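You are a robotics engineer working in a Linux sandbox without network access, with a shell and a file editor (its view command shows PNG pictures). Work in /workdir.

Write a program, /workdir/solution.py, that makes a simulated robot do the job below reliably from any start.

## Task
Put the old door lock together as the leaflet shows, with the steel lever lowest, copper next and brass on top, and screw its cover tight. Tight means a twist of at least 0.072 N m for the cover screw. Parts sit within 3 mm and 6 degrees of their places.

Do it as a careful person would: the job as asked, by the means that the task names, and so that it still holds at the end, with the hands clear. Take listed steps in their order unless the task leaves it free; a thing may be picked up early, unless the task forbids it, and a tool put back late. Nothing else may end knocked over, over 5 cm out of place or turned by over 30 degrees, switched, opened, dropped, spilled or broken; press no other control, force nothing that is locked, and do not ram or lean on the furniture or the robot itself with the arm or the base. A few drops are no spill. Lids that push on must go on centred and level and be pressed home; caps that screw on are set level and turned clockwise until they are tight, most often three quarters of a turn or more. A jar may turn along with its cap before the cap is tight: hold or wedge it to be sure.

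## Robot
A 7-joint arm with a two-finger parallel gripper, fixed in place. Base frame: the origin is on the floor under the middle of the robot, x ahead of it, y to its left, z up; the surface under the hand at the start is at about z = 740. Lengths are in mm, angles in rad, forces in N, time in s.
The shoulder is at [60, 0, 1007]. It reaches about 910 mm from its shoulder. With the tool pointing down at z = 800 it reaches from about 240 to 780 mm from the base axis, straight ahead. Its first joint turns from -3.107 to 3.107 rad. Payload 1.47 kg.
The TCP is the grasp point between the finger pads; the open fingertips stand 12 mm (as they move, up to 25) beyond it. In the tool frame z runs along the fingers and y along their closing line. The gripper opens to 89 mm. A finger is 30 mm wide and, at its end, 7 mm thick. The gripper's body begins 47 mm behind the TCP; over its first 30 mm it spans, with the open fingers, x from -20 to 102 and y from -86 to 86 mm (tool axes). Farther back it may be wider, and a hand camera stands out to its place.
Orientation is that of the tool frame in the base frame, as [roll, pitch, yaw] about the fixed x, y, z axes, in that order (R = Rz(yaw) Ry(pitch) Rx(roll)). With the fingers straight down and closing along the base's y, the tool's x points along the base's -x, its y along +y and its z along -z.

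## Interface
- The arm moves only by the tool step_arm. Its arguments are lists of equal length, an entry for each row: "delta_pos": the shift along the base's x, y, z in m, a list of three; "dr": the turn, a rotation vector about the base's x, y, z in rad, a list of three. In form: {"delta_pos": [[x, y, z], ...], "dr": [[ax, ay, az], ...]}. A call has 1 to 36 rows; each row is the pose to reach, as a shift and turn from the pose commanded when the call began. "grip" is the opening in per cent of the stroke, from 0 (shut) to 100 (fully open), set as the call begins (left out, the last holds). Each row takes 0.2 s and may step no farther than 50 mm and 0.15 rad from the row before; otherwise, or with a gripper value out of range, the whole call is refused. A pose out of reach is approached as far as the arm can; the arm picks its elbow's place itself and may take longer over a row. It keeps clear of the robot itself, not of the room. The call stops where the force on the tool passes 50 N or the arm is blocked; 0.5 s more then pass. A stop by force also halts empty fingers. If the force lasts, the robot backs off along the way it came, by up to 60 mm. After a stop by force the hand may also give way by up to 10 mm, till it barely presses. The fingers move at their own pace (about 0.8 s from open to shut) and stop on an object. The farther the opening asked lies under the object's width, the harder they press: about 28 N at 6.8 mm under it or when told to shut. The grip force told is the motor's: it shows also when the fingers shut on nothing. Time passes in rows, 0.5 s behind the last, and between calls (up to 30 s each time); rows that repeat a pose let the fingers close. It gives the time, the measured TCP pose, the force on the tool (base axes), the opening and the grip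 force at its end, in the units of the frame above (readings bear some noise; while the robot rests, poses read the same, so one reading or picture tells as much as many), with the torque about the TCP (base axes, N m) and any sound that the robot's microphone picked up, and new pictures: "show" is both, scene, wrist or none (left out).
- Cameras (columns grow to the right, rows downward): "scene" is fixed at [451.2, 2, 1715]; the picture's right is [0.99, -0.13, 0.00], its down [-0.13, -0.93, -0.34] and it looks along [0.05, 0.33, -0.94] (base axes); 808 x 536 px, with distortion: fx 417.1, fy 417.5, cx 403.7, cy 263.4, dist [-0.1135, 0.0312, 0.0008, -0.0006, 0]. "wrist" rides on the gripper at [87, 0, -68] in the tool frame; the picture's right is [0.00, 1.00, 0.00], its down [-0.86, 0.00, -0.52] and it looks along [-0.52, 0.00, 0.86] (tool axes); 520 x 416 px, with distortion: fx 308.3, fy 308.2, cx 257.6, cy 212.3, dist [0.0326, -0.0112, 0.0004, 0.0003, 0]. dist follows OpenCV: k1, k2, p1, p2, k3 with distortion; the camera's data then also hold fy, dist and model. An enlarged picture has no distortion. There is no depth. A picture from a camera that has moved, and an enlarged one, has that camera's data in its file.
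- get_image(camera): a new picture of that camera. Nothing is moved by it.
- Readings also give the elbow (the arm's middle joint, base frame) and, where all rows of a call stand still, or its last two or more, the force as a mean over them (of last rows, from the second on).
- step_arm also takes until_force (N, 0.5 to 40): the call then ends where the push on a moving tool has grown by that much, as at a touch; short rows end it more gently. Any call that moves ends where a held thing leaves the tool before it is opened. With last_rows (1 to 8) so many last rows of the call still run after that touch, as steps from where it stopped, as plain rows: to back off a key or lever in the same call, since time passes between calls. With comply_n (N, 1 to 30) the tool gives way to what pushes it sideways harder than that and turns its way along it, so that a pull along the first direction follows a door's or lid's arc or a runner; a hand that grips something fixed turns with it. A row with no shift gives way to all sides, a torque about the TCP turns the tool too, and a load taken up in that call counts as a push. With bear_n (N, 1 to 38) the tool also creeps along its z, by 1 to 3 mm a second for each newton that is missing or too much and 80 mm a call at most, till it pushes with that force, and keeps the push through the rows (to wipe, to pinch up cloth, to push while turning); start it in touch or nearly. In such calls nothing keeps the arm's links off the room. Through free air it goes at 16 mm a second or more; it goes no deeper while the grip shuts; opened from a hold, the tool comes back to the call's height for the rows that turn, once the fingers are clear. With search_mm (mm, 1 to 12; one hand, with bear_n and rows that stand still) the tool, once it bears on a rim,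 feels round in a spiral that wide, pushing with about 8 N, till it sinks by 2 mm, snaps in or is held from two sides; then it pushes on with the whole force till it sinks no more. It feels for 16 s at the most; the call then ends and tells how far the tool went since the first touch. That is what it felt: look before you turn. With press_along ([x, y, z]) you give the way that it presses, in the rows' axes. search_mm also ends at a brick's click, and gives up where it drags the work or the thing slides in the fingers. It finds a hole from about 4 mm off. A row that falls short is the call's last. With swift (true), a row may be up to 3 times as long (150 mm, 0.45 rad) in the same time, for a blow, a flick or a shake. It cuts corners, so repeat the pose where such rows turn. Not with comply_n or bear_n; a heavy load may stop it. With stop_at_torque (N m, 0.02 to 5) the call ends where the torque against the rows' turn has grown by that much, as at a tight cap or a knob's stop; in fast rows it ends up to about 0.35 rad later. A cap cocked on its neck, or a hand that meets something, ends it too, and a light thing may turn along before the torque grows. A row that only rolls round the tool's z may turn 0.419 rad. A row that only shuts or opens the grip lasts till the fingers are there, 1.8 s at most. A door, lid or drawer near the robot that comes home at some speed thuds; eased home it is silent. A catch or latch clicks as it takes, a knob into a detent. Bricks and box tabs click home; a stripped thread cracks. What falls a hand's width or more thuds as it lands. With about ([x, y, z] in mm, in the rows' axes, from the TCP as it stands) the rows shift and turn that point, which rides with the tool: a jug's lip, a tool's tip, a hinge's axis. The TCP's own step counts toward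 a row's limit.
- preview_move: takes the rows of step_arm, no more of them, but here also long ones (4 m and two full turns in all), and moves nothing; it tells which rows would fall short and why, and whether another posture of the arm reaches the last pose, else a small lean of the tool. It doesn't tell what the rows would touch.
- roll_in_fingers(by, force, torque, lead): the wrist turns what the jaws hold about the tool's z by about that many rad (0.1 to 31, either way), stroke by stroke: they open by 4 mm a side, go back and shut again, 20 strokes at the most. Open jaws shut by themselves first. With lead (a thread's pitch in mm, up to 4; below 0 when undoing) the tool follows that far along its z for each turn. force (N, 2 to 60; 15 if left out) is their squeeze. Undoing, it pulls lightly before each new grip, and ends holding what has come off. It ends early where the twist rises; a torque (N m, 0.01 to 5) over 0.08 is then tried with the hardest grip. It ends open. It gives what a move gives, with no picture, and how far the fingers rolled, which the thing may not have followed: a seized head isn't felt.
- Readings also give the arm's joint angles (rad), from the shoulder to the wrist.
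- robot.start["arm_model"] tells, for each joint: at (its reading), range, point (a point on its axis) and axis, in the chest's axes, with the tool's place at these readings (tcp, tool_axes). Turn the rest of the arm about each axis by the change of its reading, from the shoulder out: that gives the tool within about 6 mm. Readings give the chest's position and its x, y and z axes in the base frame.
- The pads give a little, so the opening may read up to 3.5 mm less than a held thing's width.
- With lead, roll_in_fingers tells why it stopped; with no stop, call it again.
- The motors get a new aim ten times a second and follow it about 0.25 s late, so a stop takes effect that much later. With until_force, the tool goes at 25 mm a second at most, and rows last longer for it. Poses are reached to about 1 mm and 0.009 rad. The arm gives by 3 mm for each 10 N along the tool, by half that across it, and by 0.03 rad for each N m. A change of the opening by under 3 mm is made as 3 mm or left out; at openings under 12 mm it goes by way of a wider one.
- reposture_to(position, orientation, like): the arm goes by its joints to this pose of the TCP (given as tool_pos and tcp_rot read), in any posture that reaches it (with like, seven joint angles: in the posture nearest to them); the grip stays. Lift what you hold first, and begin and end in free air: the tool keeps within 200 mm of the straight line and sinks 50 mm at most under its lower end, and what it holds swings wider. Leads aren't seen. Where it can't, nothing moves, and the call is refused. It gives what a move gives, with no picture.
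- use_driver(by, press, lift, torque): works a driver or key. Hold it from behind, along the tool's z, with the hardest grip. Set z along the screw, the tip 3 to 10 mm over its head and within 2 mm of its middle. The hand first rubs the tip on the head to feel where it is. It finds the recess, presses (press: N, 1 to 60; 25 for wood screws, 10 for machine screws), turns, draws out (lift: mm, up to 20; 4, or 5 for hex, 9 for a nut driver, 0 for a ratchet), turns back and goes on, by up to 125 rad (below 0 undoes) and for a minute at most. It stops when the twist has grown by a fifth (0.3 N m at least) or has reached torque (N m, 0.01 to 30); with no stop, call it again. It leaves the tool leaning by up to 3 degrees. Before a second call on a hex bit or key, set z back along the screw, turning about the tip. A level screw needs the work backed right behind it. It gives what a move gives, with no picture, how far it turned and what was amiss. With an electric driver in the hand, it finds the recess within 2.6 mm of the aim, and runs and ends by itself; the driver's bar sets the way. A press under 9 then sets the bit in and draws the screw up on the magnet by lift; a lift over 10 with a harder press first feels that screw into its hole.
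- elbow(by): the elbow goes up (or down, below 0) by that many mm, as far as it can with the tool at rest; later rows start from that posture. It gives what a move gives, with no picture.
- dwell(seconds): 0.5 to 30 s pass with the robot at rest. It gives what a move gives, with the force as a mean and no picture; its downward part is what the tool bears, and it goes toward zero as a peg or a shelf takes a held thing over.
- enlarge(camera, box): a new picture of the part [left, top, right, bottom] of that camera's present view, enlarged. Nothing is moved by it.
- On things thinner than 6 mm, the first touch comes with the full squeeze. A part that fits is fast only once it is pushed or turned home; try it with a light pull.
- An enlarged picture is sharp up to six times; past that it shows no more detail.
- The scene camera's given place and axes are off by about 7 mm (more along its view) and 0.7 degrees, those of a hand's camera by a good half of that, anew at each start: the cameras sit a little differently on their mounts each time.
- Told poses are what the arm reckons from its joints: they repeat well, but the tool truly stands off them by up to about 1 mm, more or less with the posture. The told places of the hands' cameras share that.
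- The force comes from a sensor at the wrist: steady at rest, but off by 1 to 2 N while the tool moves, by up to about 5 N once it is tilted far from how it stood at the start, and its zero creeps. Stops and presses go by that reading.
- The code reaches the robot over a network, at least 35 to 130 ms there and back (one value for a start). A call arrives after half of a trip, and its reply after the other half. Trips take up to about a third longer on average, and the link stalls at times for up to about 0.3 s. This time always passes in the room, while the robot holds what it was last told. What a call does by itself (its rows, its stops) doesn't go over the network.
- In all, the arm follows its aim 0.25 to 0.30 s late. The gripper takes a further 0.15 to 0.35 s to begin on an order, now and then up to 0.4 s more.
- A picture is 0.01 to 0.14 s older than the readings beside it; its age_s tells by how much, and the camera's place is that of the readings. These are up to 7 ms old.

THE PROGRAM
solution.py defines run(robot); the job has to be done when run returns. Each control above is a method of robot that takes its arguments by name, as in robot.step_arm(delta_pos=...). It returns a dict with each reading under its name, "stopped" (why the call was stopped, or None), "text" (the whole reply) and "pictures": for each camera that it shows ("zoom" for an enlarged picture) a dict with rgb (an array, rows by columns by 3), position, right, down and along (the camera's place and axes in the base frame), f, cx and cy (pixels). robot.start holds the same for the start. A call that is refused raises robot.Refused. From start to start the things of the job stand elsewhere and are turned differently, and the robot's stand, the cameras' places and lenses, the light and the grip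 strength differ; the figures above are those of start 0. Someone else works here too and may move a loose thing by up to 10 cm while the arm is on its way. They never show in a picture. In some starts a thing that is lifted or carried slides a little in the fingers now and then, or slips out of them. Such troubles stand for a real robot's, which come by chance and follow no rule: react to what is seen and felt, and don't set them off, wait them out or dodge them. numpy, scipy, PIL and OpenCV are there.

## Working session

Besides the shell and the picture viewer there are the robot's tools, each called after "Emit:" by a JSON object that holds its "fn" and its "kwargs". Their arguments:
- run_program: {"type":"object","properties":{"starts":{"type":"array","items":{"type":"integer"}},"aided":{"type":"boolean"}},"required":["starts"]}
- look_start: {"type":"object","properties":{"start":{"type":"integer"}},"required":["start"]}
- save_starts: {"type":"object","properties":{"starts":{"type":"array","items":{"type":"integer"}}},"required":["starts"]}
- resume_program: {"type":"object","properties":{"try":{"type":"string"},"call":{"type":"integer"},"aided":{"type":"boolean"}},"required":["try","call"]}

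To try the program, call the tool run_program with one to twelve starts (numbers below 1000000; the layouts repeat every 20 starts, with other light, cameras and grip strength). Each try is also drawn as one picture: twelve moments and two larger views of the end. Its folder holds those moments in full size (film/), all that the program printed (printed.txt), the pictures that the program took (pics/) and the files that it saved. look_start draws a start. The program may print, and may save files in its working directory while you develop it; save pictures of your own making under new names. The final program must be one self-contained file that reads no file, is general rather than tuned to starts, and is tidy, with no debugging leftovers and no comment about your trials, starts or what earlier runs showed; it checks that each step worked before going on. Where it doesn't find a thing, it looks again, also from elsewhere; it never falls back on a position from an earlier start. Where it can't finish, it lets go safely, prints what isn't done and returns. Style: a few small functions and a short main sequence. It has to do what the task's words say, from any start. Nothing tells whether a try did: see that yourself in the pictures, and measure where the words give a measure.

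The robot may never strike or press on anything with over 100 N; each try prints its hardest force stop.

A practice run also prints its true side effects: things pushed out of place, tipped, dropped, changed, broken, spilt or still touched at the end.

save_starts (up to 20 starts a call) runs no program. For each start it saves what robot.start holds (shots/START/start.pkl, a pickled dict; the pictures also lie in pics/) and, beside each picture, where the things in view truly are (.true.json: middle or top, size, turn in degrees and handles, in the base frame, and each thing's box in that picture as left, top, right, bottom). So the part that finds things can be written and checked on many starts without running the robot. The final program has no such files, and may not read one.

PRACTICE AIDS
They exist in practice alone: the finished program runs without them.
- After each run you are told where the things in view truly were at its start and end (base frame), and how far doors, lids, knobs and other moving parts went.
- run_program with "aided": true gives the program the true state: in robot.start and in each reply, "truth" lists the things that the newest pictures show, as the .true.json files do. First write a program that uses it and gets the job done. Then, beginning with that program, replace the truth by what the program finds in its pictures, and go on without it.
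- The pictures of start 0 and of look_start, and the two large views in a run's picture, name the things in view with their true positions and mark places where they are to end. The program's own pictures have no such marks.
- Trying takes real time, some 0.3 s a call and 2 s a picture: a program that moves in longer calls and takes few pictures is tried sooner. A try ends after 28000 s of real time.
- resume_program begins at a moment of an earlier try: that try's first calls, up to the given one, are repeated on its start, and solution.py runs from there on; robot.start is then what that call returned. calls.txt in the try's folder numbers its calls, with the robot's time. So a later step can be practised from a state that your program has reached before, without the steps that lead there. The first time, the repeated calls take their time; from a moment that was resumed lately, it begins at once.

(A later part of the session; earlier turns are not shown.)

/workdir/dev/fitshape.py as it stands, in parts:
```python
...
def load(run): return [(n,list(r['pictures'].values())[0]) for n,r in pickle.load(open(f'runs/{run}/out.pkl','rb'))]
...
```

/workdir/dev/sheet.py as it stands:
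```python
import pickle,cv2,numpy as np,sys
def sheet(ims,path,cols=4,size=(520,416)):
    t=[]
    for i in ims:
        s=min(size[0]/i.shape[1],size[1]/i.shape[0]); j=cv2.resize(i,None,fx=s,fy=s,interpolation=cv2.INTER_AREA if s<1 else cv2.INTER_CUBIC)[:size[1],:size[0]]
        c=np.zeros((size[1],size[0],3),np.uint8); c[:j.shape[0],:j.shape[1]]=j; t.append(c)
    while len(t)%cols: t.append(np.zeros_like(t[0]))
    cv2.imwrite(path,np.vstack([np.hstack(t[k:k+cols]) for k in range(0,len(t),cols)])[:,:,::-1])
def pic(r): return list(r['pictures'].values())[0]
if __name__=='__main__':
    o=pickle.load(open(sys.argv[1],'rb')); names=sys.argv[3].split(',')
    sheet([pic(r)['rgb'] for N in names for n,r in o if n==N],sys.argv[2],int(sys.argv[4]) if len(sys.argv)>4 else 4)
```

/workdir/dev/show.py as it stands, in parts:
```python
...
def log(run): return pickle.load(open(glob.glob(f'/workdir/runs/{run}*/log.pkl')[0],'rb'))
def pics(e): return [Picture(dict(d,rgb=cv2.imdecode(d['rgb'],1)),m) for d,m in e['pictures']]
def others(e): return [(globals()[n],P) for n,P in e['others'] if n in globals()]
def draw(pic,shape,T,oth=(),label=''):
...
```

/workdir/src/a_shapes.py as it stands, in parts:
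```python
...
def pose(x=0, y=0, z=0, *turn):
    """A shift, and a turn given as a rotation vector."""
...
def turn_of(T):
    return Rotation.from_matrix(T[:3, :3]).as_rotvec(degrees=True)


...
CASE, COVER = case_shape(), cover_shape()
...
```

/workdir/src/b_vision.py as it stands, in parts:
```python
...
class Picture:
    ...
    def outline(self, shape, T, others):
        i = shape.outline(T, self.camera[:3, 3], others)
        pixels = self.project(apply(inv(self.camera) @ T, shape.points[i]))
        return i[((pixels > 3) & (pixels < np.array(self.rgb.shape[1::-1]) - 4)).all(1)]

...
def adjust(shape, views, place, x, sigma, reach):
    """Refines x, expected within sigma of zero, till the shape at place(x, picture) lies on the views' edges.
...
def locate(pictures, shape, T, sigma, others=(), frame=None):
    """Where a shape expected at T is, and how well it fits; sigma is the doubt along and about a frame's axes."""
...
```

```bash
cd /workdir; head -75 runs/006_start0/printed.txt; python3 dev/show.py 006 "*range(4,16)" 4
```

```text
time: 3.2
tool_pos: [387.7, 340.4, 973.8]
tcp_rot: [-3.138, -0.386, 0.784]
force: [0.2, -0.4, -0.2]
moment: [0.07, 0.03, 0.03]
width: 88.8
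grasp_force: 0.1
joint angles: [0.906, -0.236, -0.098, 2.407, -0.051, 0.583, 0.059]
elbow: [52.9, -17.1, 1304.0]
chest position: [-0.1, 0.0, 1006.8]
chest axes: [[1.0, 0.0, 0.0], [0.0, 1.0, 0.0], [0.0, 0.0, 1.0]]
      [0] CASE fit 0.42 moved [-2.52  7.12 -0.91] [ 0.12  0.02 -0.05] 0.8s
      [1] CASE fit 0.39 moved [ 5.25  6.45 -2.79] [ 0.46  0.92 -0.19] 0.6s
      [2] CASE fit 0.38 moved [-4.42 -6.8  -2.96] [ 0.62 -1.77  0.21] 0.8s
      [3] CASE fit 0.62 moved [-7.75 -4.14 -3.91] [-0.19 -0.17 -0.06] 0.7s
      [4] CASE fit 0.40 moved [-7.7   0.65 -1.4 ] [-1.3  -0.26 -0.21] 1.0s
calibration [ 6.73  3.95 -4.89  0.17  0.38 -0.17  0.19 -0.15  1.09  0.16] 0.617916929710878 [427.33 378.56 741.09]
== spindle hub
      [5] HUB fit 0.77 moved [-0.52  0.67  0.03] [-0.    0.   -0.13] 0.2s
      [6] HUB fit 0.77 moved [-0.01 -0.01  0.03] [-0.    0.   -0.01] 0.1s
lower True [ 0.14 -0.29  0.29]
gripped 22.1 28.2 [-0.1, -0.7, 0.1] [0.1, -0.01, 0.0]
      [7] HUB fit 0.78 moved [-1.13 -0.35  0.78] [-0.32 -0.08  0.02] 0.1s
held spindle hub 0.78 [-0.82 -0.89 -0.78] [-0.08 -0.32 -0.02] 22.1
      [8] HUB fit 0.78 moved [0.22 0.52 0.15] [ 0.16 -0.05  0.01] 0.2s
held spindle hub 0.78 [ 0.55 -0.2  -0.14] [-0.06  0.16 -0.01] 22.1
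      [9] CASE fit 0.61 moved [-0.17  0.22  0.06] [-0.16 -0.09 -0.07] 0.4s
case 0.61 [-0.19  0.16  0.06] [-0.16 -0.09 -0.07]
lower False [-0.17 -0.4  -0.87] [0.4, -0.4, 0.4] [0.04, 0.04, 0.01] stopped in row 4: the force on the tool changed by as much as was asked; the commanded pose now lies on the row's line, as far along as the tool got
      [10] HUB fit 0.75 moved [-0.48 -0.27  0.9 ] [-0.14  0.04 -0.19] 0.2s
placed 0.75 [-0.16 -0.55  0.9 ] [-0.14  0.04 -0.19]
== dead bolt
      [11] DEAD_BOLT fit 0.01 moved [4.44 3.61 0.02] [0.   0.   1.72] 0.3s
      [12] DEAD_BOLT fit 0.02 moved [0.28 0.09 0.06] [ 0.   -0.    0.09] 0.2s
lower True [-0.69  0.4   0.21]
gripped 0.0 23.0 [0.3, -0.6, -0.3] [0.09, 0.04, 0.0]
      [13] DEAD_BOLT fit 0.01 moved [-0.01  0.04  0.01] [ 0.   -0.   -0.21] 0.5s
held dead bolt 0.01 [ 0.04  0.03 -0.01] [-0.   -0.    0.21] 0.0
      [14] DEAD_BOLT fit 0.32 moved [ 0.1  -0.5   0.08] [ 0.09 -0.3   0.23] 0.2s
held dead bolt 0.32 [-0.46 -0.28 -0.08] [-0.09 -0.3  -0.23] 0.0
      [15] CASE fit 0.63 moved [-0.1   0.3   0.47] [ 0.05 -0.07  0.02] 0.4s
case 0.63 [-0.07  0.3   0.47] [ 0.05 -0.07  0.02]
lower True [-0.01  0.24  1.11] [-0.3, -0.6, 1.6] [0.01, 0.02, 0.01] chest axes: [[1.0, 0.0, 0.0], [0.0, 1.0, 0.0], [0.0, 0.0, 1.0]]
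      [16] DEAD_BOLT fit 0.05 moved [0.19 0.19 0.04] [-0.03  0.04 -0.72] 0.3s
placed 0.05 [-0.    0.26  0.04] [-0.03  0.04 -0.72]
== latch bolt
      [17] LATCH fit 0.75 moved [-0.23  0.26  0.01] [ 0.  -0.  -0.3] 0.2s
      [18] LATCH fit 0.74 moved [0.01 0.06 0.09] [ 0. -0. -0.] 0.1s
lower True [-14.68 -29.17  35.05]
gripped 0.0 22.6 [0.3, -0.5, 0.2] [0.09, 0.05, 0.02]
      [19] LATCH fit 0.80 moved [-0.08 -0.23  0.32] [ 0.31 -0.45 -0.07] 0.3s
held latch bolt 0.8 [-0.15 -0.18 -0.32] [-0.32 -0.46  0.06] 0.0
      [20] LATCH fit 0.11 moved [-2.07  1.38 -0.03] [-0.1   0.45  0.86] 0.3s
held latch bolt 0.11 [ 2.5  -0.49  0.06] [ 0.11  0.47 -0.85] 0.0
      [21] CASE fit 0.63 moved [0.21 0.01 0.22] [ 0.02 -0.07  0.02] 0.7s
case 0.63 [ 0.23 -0.    0.22] [ 0.02 -0.07  0.02]
lower True [ 0.41 -0.29  1.63] [0.4, -0.6, 0.0] [0.09, 0.06, 0.02] chest axes: [[1.0, 0.0, 0.0], [0.0, 1.0, 0.0], [0.0, 0.0, 1.0]]
      [22] LATCH fit 0.11 moved [ 0.   -0.68  0.76] [ 0.04 -0.88  0.47] 0.3s
placed 0.11 [ 0.58 -0.47  0.76] [ 0.04 -0.88  0.47]
== steel lever
      [23] LEVER14 fit 0.93 moved [-0.26  0.28  0.14] [-0.   -0.    0.21] 0.4s
      [24] LEVER14 fit 0.93 moved [0.02 0.   0.07] [-0.  0. -0.] 0.2s
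lower True [ 0.45  0.1  -0.61]
gripped 0.0 21.6 [0.3, -1.1, 1.6] [0.14, 0.04, 0.02]
Traceback (most recent call last):
  File "solution.py", line 627, in run
    _run(robot)
    ~~~~^^^^^^^
  File "solution.py", line 600, in run
    bench.place(part, bench.pick(part))
                      ~~~~~~~~~~^^^^^^
```

View /workdir/pics/a.png

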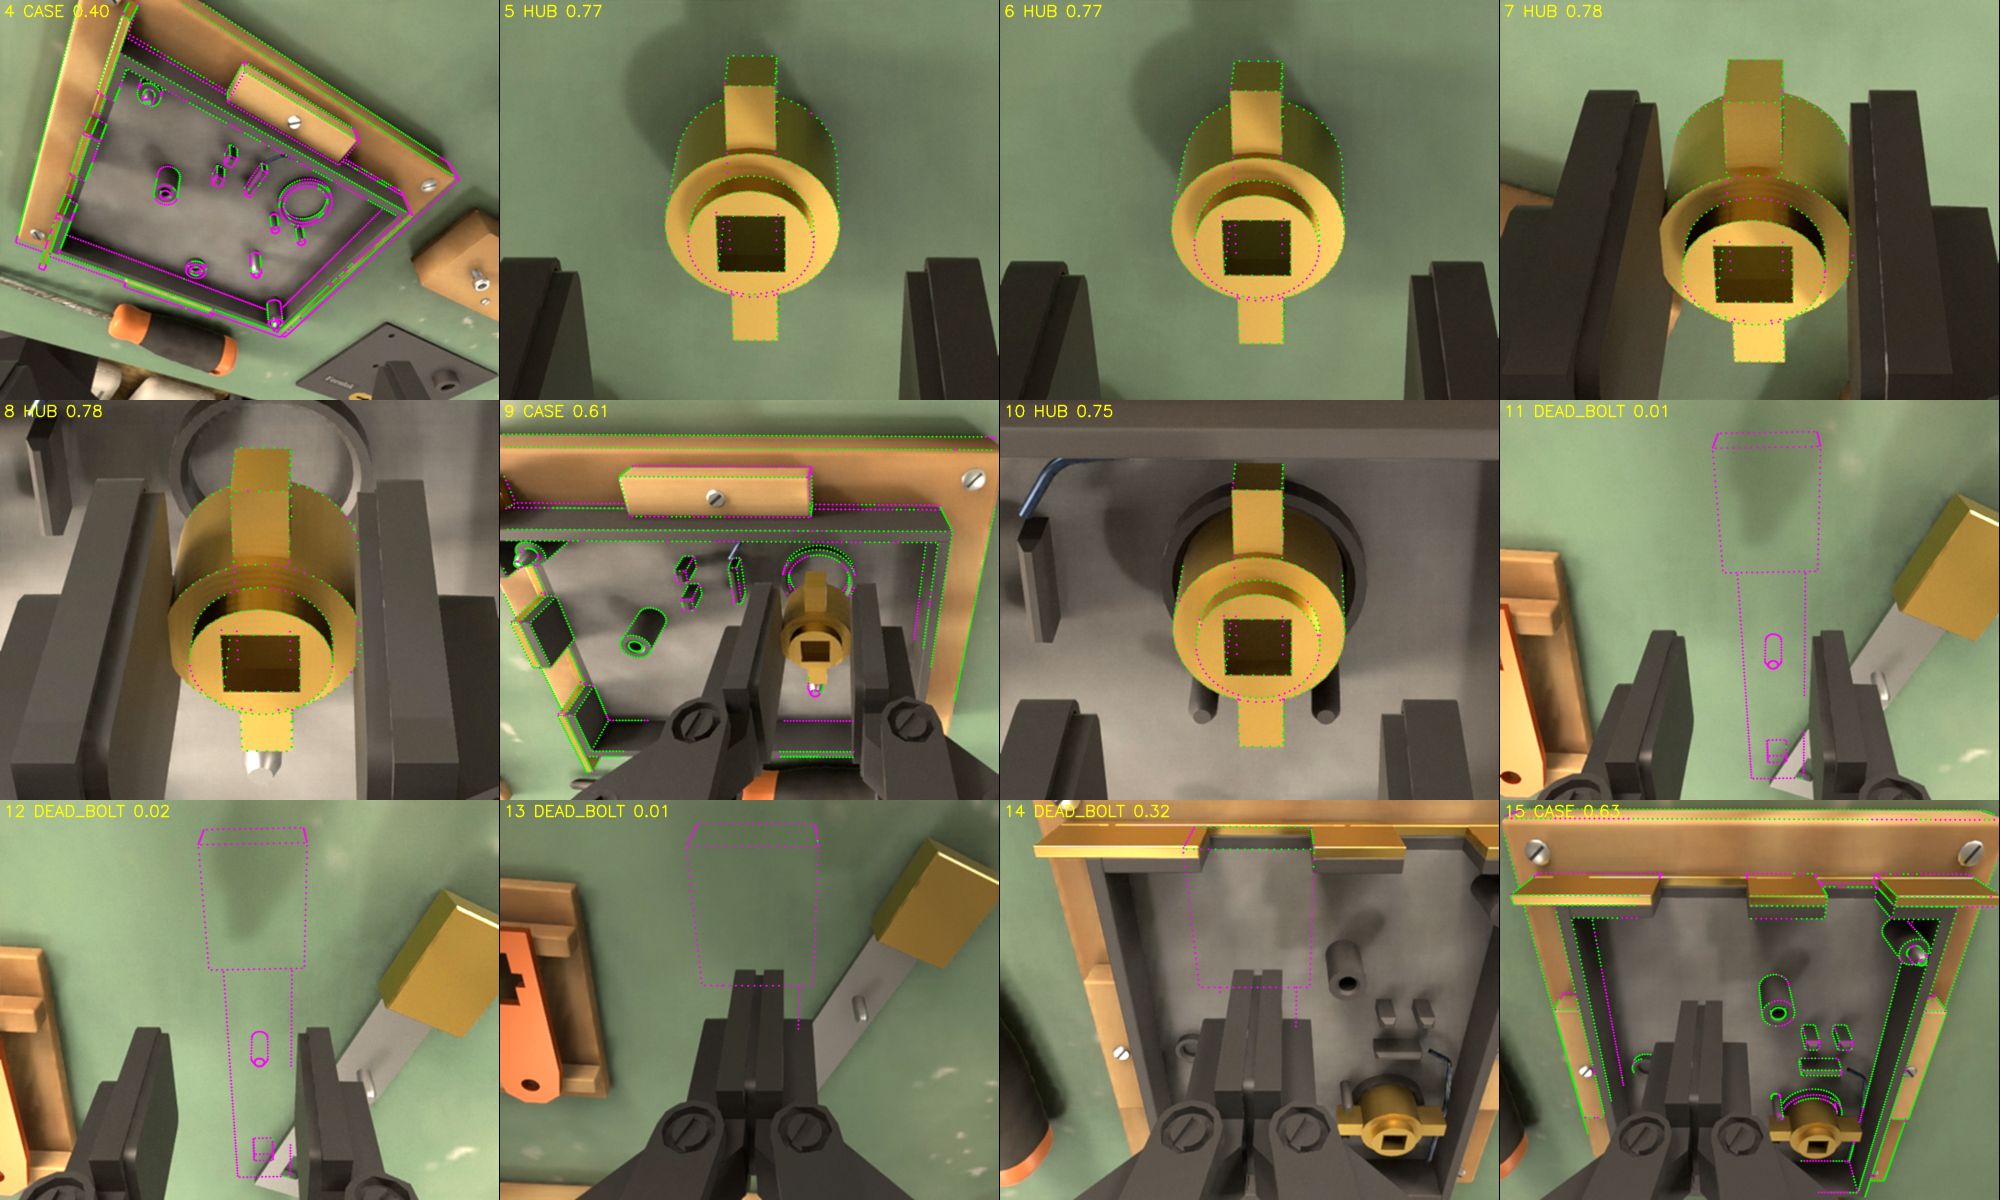

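```bash
cd /workdir; python3 - <<'E'
import json,numpy as np,glob,collections
c=collections.Counter()
for s in range(20):
    th={}
    for f in glob.glob(f'shots/{s}/pics/*.true.json'):
        for t in json.load(open(f))['things']: th[t['name']]=t
    c.update(th.keys())
    a=np.radians(90 if s==4 else 45); R=np.array([[np.cos(a),-np.sin(a)],[np.sin(a),np.cos(a)]])
    out=[]
    for n in ['latch bolt','dead bolt','spindle hub','knob rose','lock cover']:
        if n in th:
            t=th[n]; p=R@t['centre'][:2]; out.append(f"{n[:5]} {p[0]:5.0f} {p[1]:4.0f} {t['yaw']+np.degrees(a):4.0f} r{np.hypot(t['centre'][0]-60,t['centre'][1]):4.0f}")
    print(s,' | '.join(out), [ (t['centre'],t['size'],t['yaw'],t['tilt']) for n,t in th.items() if 'leaf' in n])
print(c)
E
```

```text
0 latch  -148  784    2 r 766 | dead   -209  634    3 r 643 | spind   127  701   22 r 664 | knob    235  692   28 r 678 | lock    279  465   -3 r 484 []
1 latch  -230  721   22 r 731 | dead   -180  629   12 r 627 | spind   176  689  -14 r 661 | knob    307  728   10 r 735 | lock    298  467   20 r 496 []
2 latch  -199  720    3 r 719 | dead   -164  624   11 r 617 | spind    75  717  -24 r 675 | knob    327  723  -14 r 737 | lock    280  455  -17 r 476 []
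3 latch  -151  779    7 r 761 | dead   -243  641    4 r 663 | spind   125  692  -17 r 655 | knob    309  689    3 r 700 | lock    296  479    3 r 505 []
4 latch  -211  693   -3 r 667 | dead   -192  636    8 r 607 | spind   226  698   33 r 677 | knob    243  789   10 r 768 | lock    289  471   12 r 502 [([836.0, 39.0, 873.0], [420.0, 193.0, 265.0], -90.0, 0)]
5 latch  -231  696  -12 r 708 | dead   -173  615   -2 r 612 | spind   243  724   -3 r 711 | knob    344  680   -8 r 705 | lock    285  484   -8 r 504 []
6 latch  -153  722   -6 r 707 | dead   -170  620   13 r 616 | spind   165  681   16 r 650 | knob    241  712  -13 r 698 | lock    279  490   -7 r 506 []
7 latch  -247  660   -4 r 683 | dead   -161  610   -1 r 603 | spind   242  718    3 r 705 | knob    296  742    2 r 744 | lock    292  500    0 r 521 [([593.0, 615.0, 873.0], [420.0, 193.0, 265.0], -40.0, 0)]
8 latch  -226  740   32 r 747 | dead   -208  610   -3 r 620 | spind    74  713   14 r 672 | knob    301  689   13 r 696 | lock    267  479   -7 r 491 []
9 latch  -188  735   -8 r 730 | dead   -250  639   -2 r 664 | spind   240  709  -15 r 695 | knob    313  760  -26 r 767 | lock    286  477  -20 r 498 []
10 latch  -117  674    8 r 651 | dead   -243  623   -5 r 647 | spind   213  687   22 r 666 | knob    275  687   23 r 685 | lock    286  489  -15 r 509 []
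11 latch  -100  709    9 r 681 | dead   -185  621    6 r 622 | spind   241  674   -7 r 662 | knob    313  737    2 r 745 | lock    274  491    0 r 505 [([620.0, 598.0, 873.0], [420.0, 193.0, 265.0], -49.0, 0)]
12 latch  -103  695  -22 r 669 | dead   -211  620   -4 r 631 | spind   199  761   -8 r 735 | knob    317  747   -7 r 757 | lock    240  460    0 r 462 []
13 latch   -97  685    1 r 658 | dead   -153  613  -10 r 603 | spind   146  688  -15 r 654 | knob    322  740   -1 r 751 | lock    247  455  -14 r 460 []
14 latch  -252  685   -5 r 707 | dead   -240  637   -4 r 658 | spind   215  721  -36 r 700 | knob    309  705   28 r 714 | lock    272  457  -15 r 473 []
15 latch  -163  680    5 r 670 | dead   -192  632   -3 r 635 | spind   230  738   -4 r 720 | knob    318  694   -1 r 708 | lock    247  455    5 r 461 []
16 latch  -202  668   27 r 672 | dead   -181  747    1 r 739 | spind   187  673   -1 r 647 | knob    288  696    1 r 698 | lock    247  466   17 r 470 [([685.0, 572.0, 873.0], [420.0, 193.0, 265.0], -47.0, 0)]
17 latch  -196  764  -23 r 760 | dead   -214  624   15 r 635 | spind   218  716   19 r 696 | knob    309  697   10 r 706 | lock    245  491   -9 r 492 []
18 latch  -138  712   29 r 693 | dead   -170  626    7 r 621 | spind    95  696  -19 r 655 | knob    334  702   13 r 721 | lock    269  486    6 r 498 [([610.0, 642.0, 873.0], [420.0, 193.0, 265.0], -51.0, 0)]
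19 latch  -245  706   30 r 723 | dead   -220  623   -1 r 637 | spind   111  732  -26 r 693 | knob    249  701  -28 r 691 | lock    246  465   -1 r 469 []
Counter({'latch bolt': 20, 'dead bolt': 20, 'spindle hub': 20, 'steel lever': 20, 'copper lever': 20, 'lock cover': 20, 'knob rose': 20, 'door knob': 20, 'door key': 20, 'cover screw': 20, 'brass lever': 19, 'cross screwdriver': 17, 'end post': 7, 'leaflet': 5, 'acorn finial': 4})
```

View /workdir/runs/006_start0/film.png

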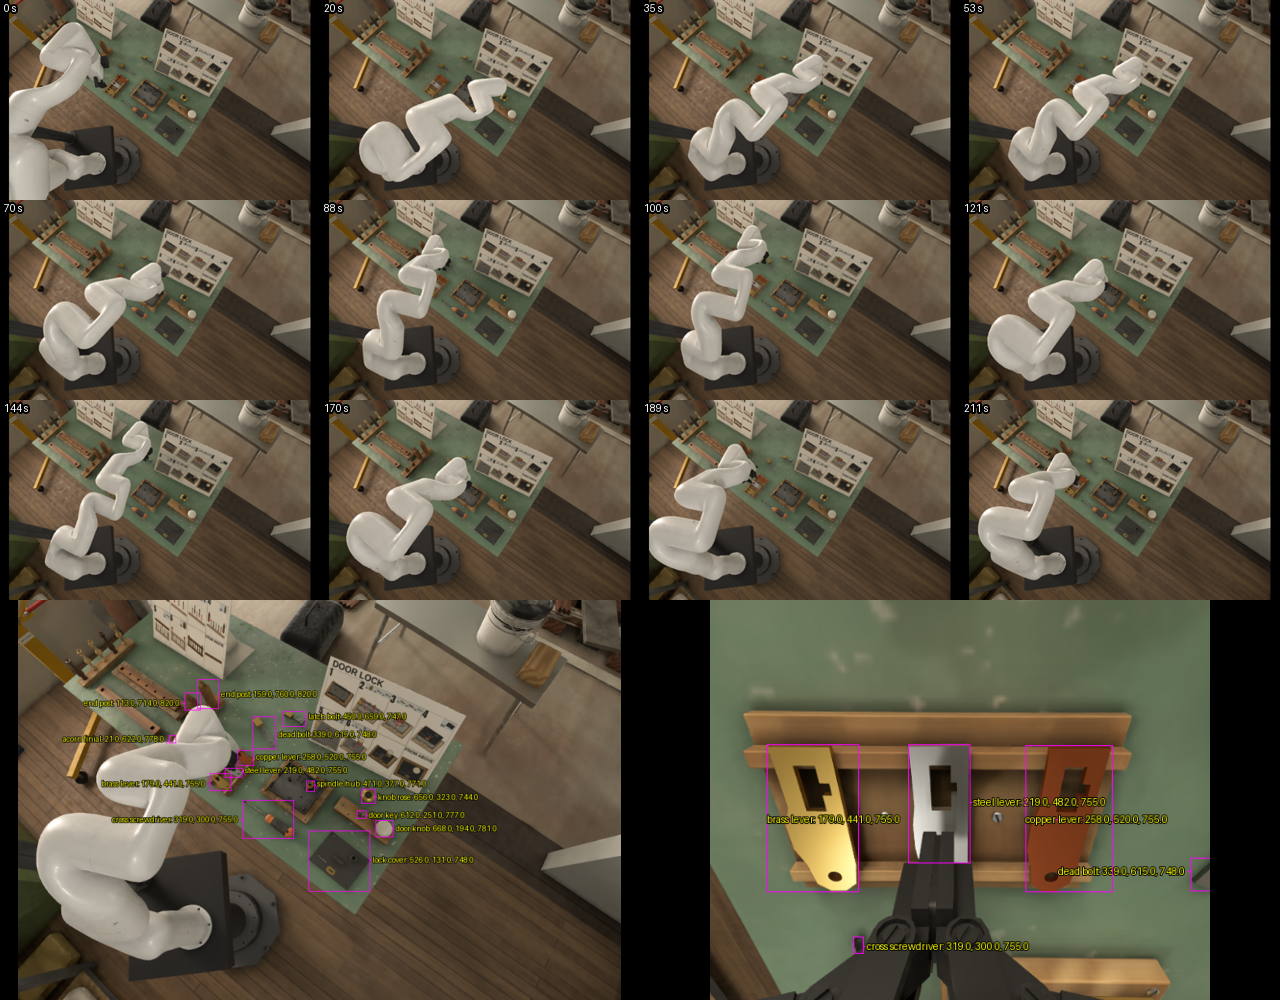

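```bash
cd /workdir; cat > dev/t_cal.py <<'E'
from show import *
L=log('006')
P=[pics(L[k])[0] for k in range(5)]; O=[others(L[k]) for k in range(5)]
case=L[0]['T']
from scipy.optimize import least_squares
sigma=np.r_[5,5,5,.5,.5,.5,10,10,5,2]
def place(x,p): return inv(p.camera@pose(*x[:6]))@case@pose(*x[6:9],0,0,x[9])
for name,x in [('old',np.array([6.73,3.95,-4.89,.17,.38,-.17,.19,-.15,1.09,.16])),('prev',np.array([7.3,3,-2.9,0,0,0.2,0,0,0,0]))]:
    for reach in (2,1,.5):
        V=[(p,p.outline(CASE,p.camera@place(x,p),o)) for p,o in zip(P,O)]
        x,f=adjust(CASE,V,place,x,sigma,reach); print(name,reach,x,f)
for p,o in zip(P,O):
    T=p.camera@place(x,p); R,f=locate([p],CASE,T,[1,1,1,.2,.2,.3],o); print(f,(R-T)[:3,3],turn_of(inv(T)@R))
sheet([draw(p,CASE,p.camera@place(x,p),o) for p,o in zip(P,O)][:4],'/workdir/pics/a.png',2,(1040,832))
E
cd dev; python3 t_cal.py
```

```text
old 2 [ 6.72  3.95 -4.87  0.17  0.38 -0.17  0.19 -0.16  1.07  0.17] 0.610315912773802
old 1 [ 6.72  3.94 -4.87  0.17  0.38 -0.17  0.19 -0.16  1.07  0.17] 0.610468187418467
old 0.5 [ 6.72  3.94 -4.88  0.17  0.38 -0.17  0.19 -0.16  1.07  0.17] 0.610480834869413
prev 2 [ 6.71  3.95 -4.87  0.17  0.39 -0.17  0.19 -0.16  1.07  0.17] 0.6116346225445988
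prev 1 [ 6.72  3.94 -4.87  0.17  0.38 -0.17  0.19 -0.16  1.07  0.17] 0.6104572457806576
prev 0.5 [ 6.72  3.94 -4.88  0.17  0.38 -0.17  0.19 -0.16  1.07  0.17] 0.6104821552512835
0.6761330070547262 [-0.03  0.09 -0.12] [-0.07 -0.18  0.02]
0.6383575136261509 [ 0.   -0.06 -0.03] [ 0.02 -0.11  0.  ]
0.5795518612341164 [-0.02  0.16  0.2 ] [-0.04  0.02  0.  ]
0.6200151913283846 [ 0.06 -0.1   0.2 ] [ 0.14 -0.06 -0.03]
0.5725520755429331 [-0.12 -0.19 -0.17] [-0.14 -0.04 -0.03]
```

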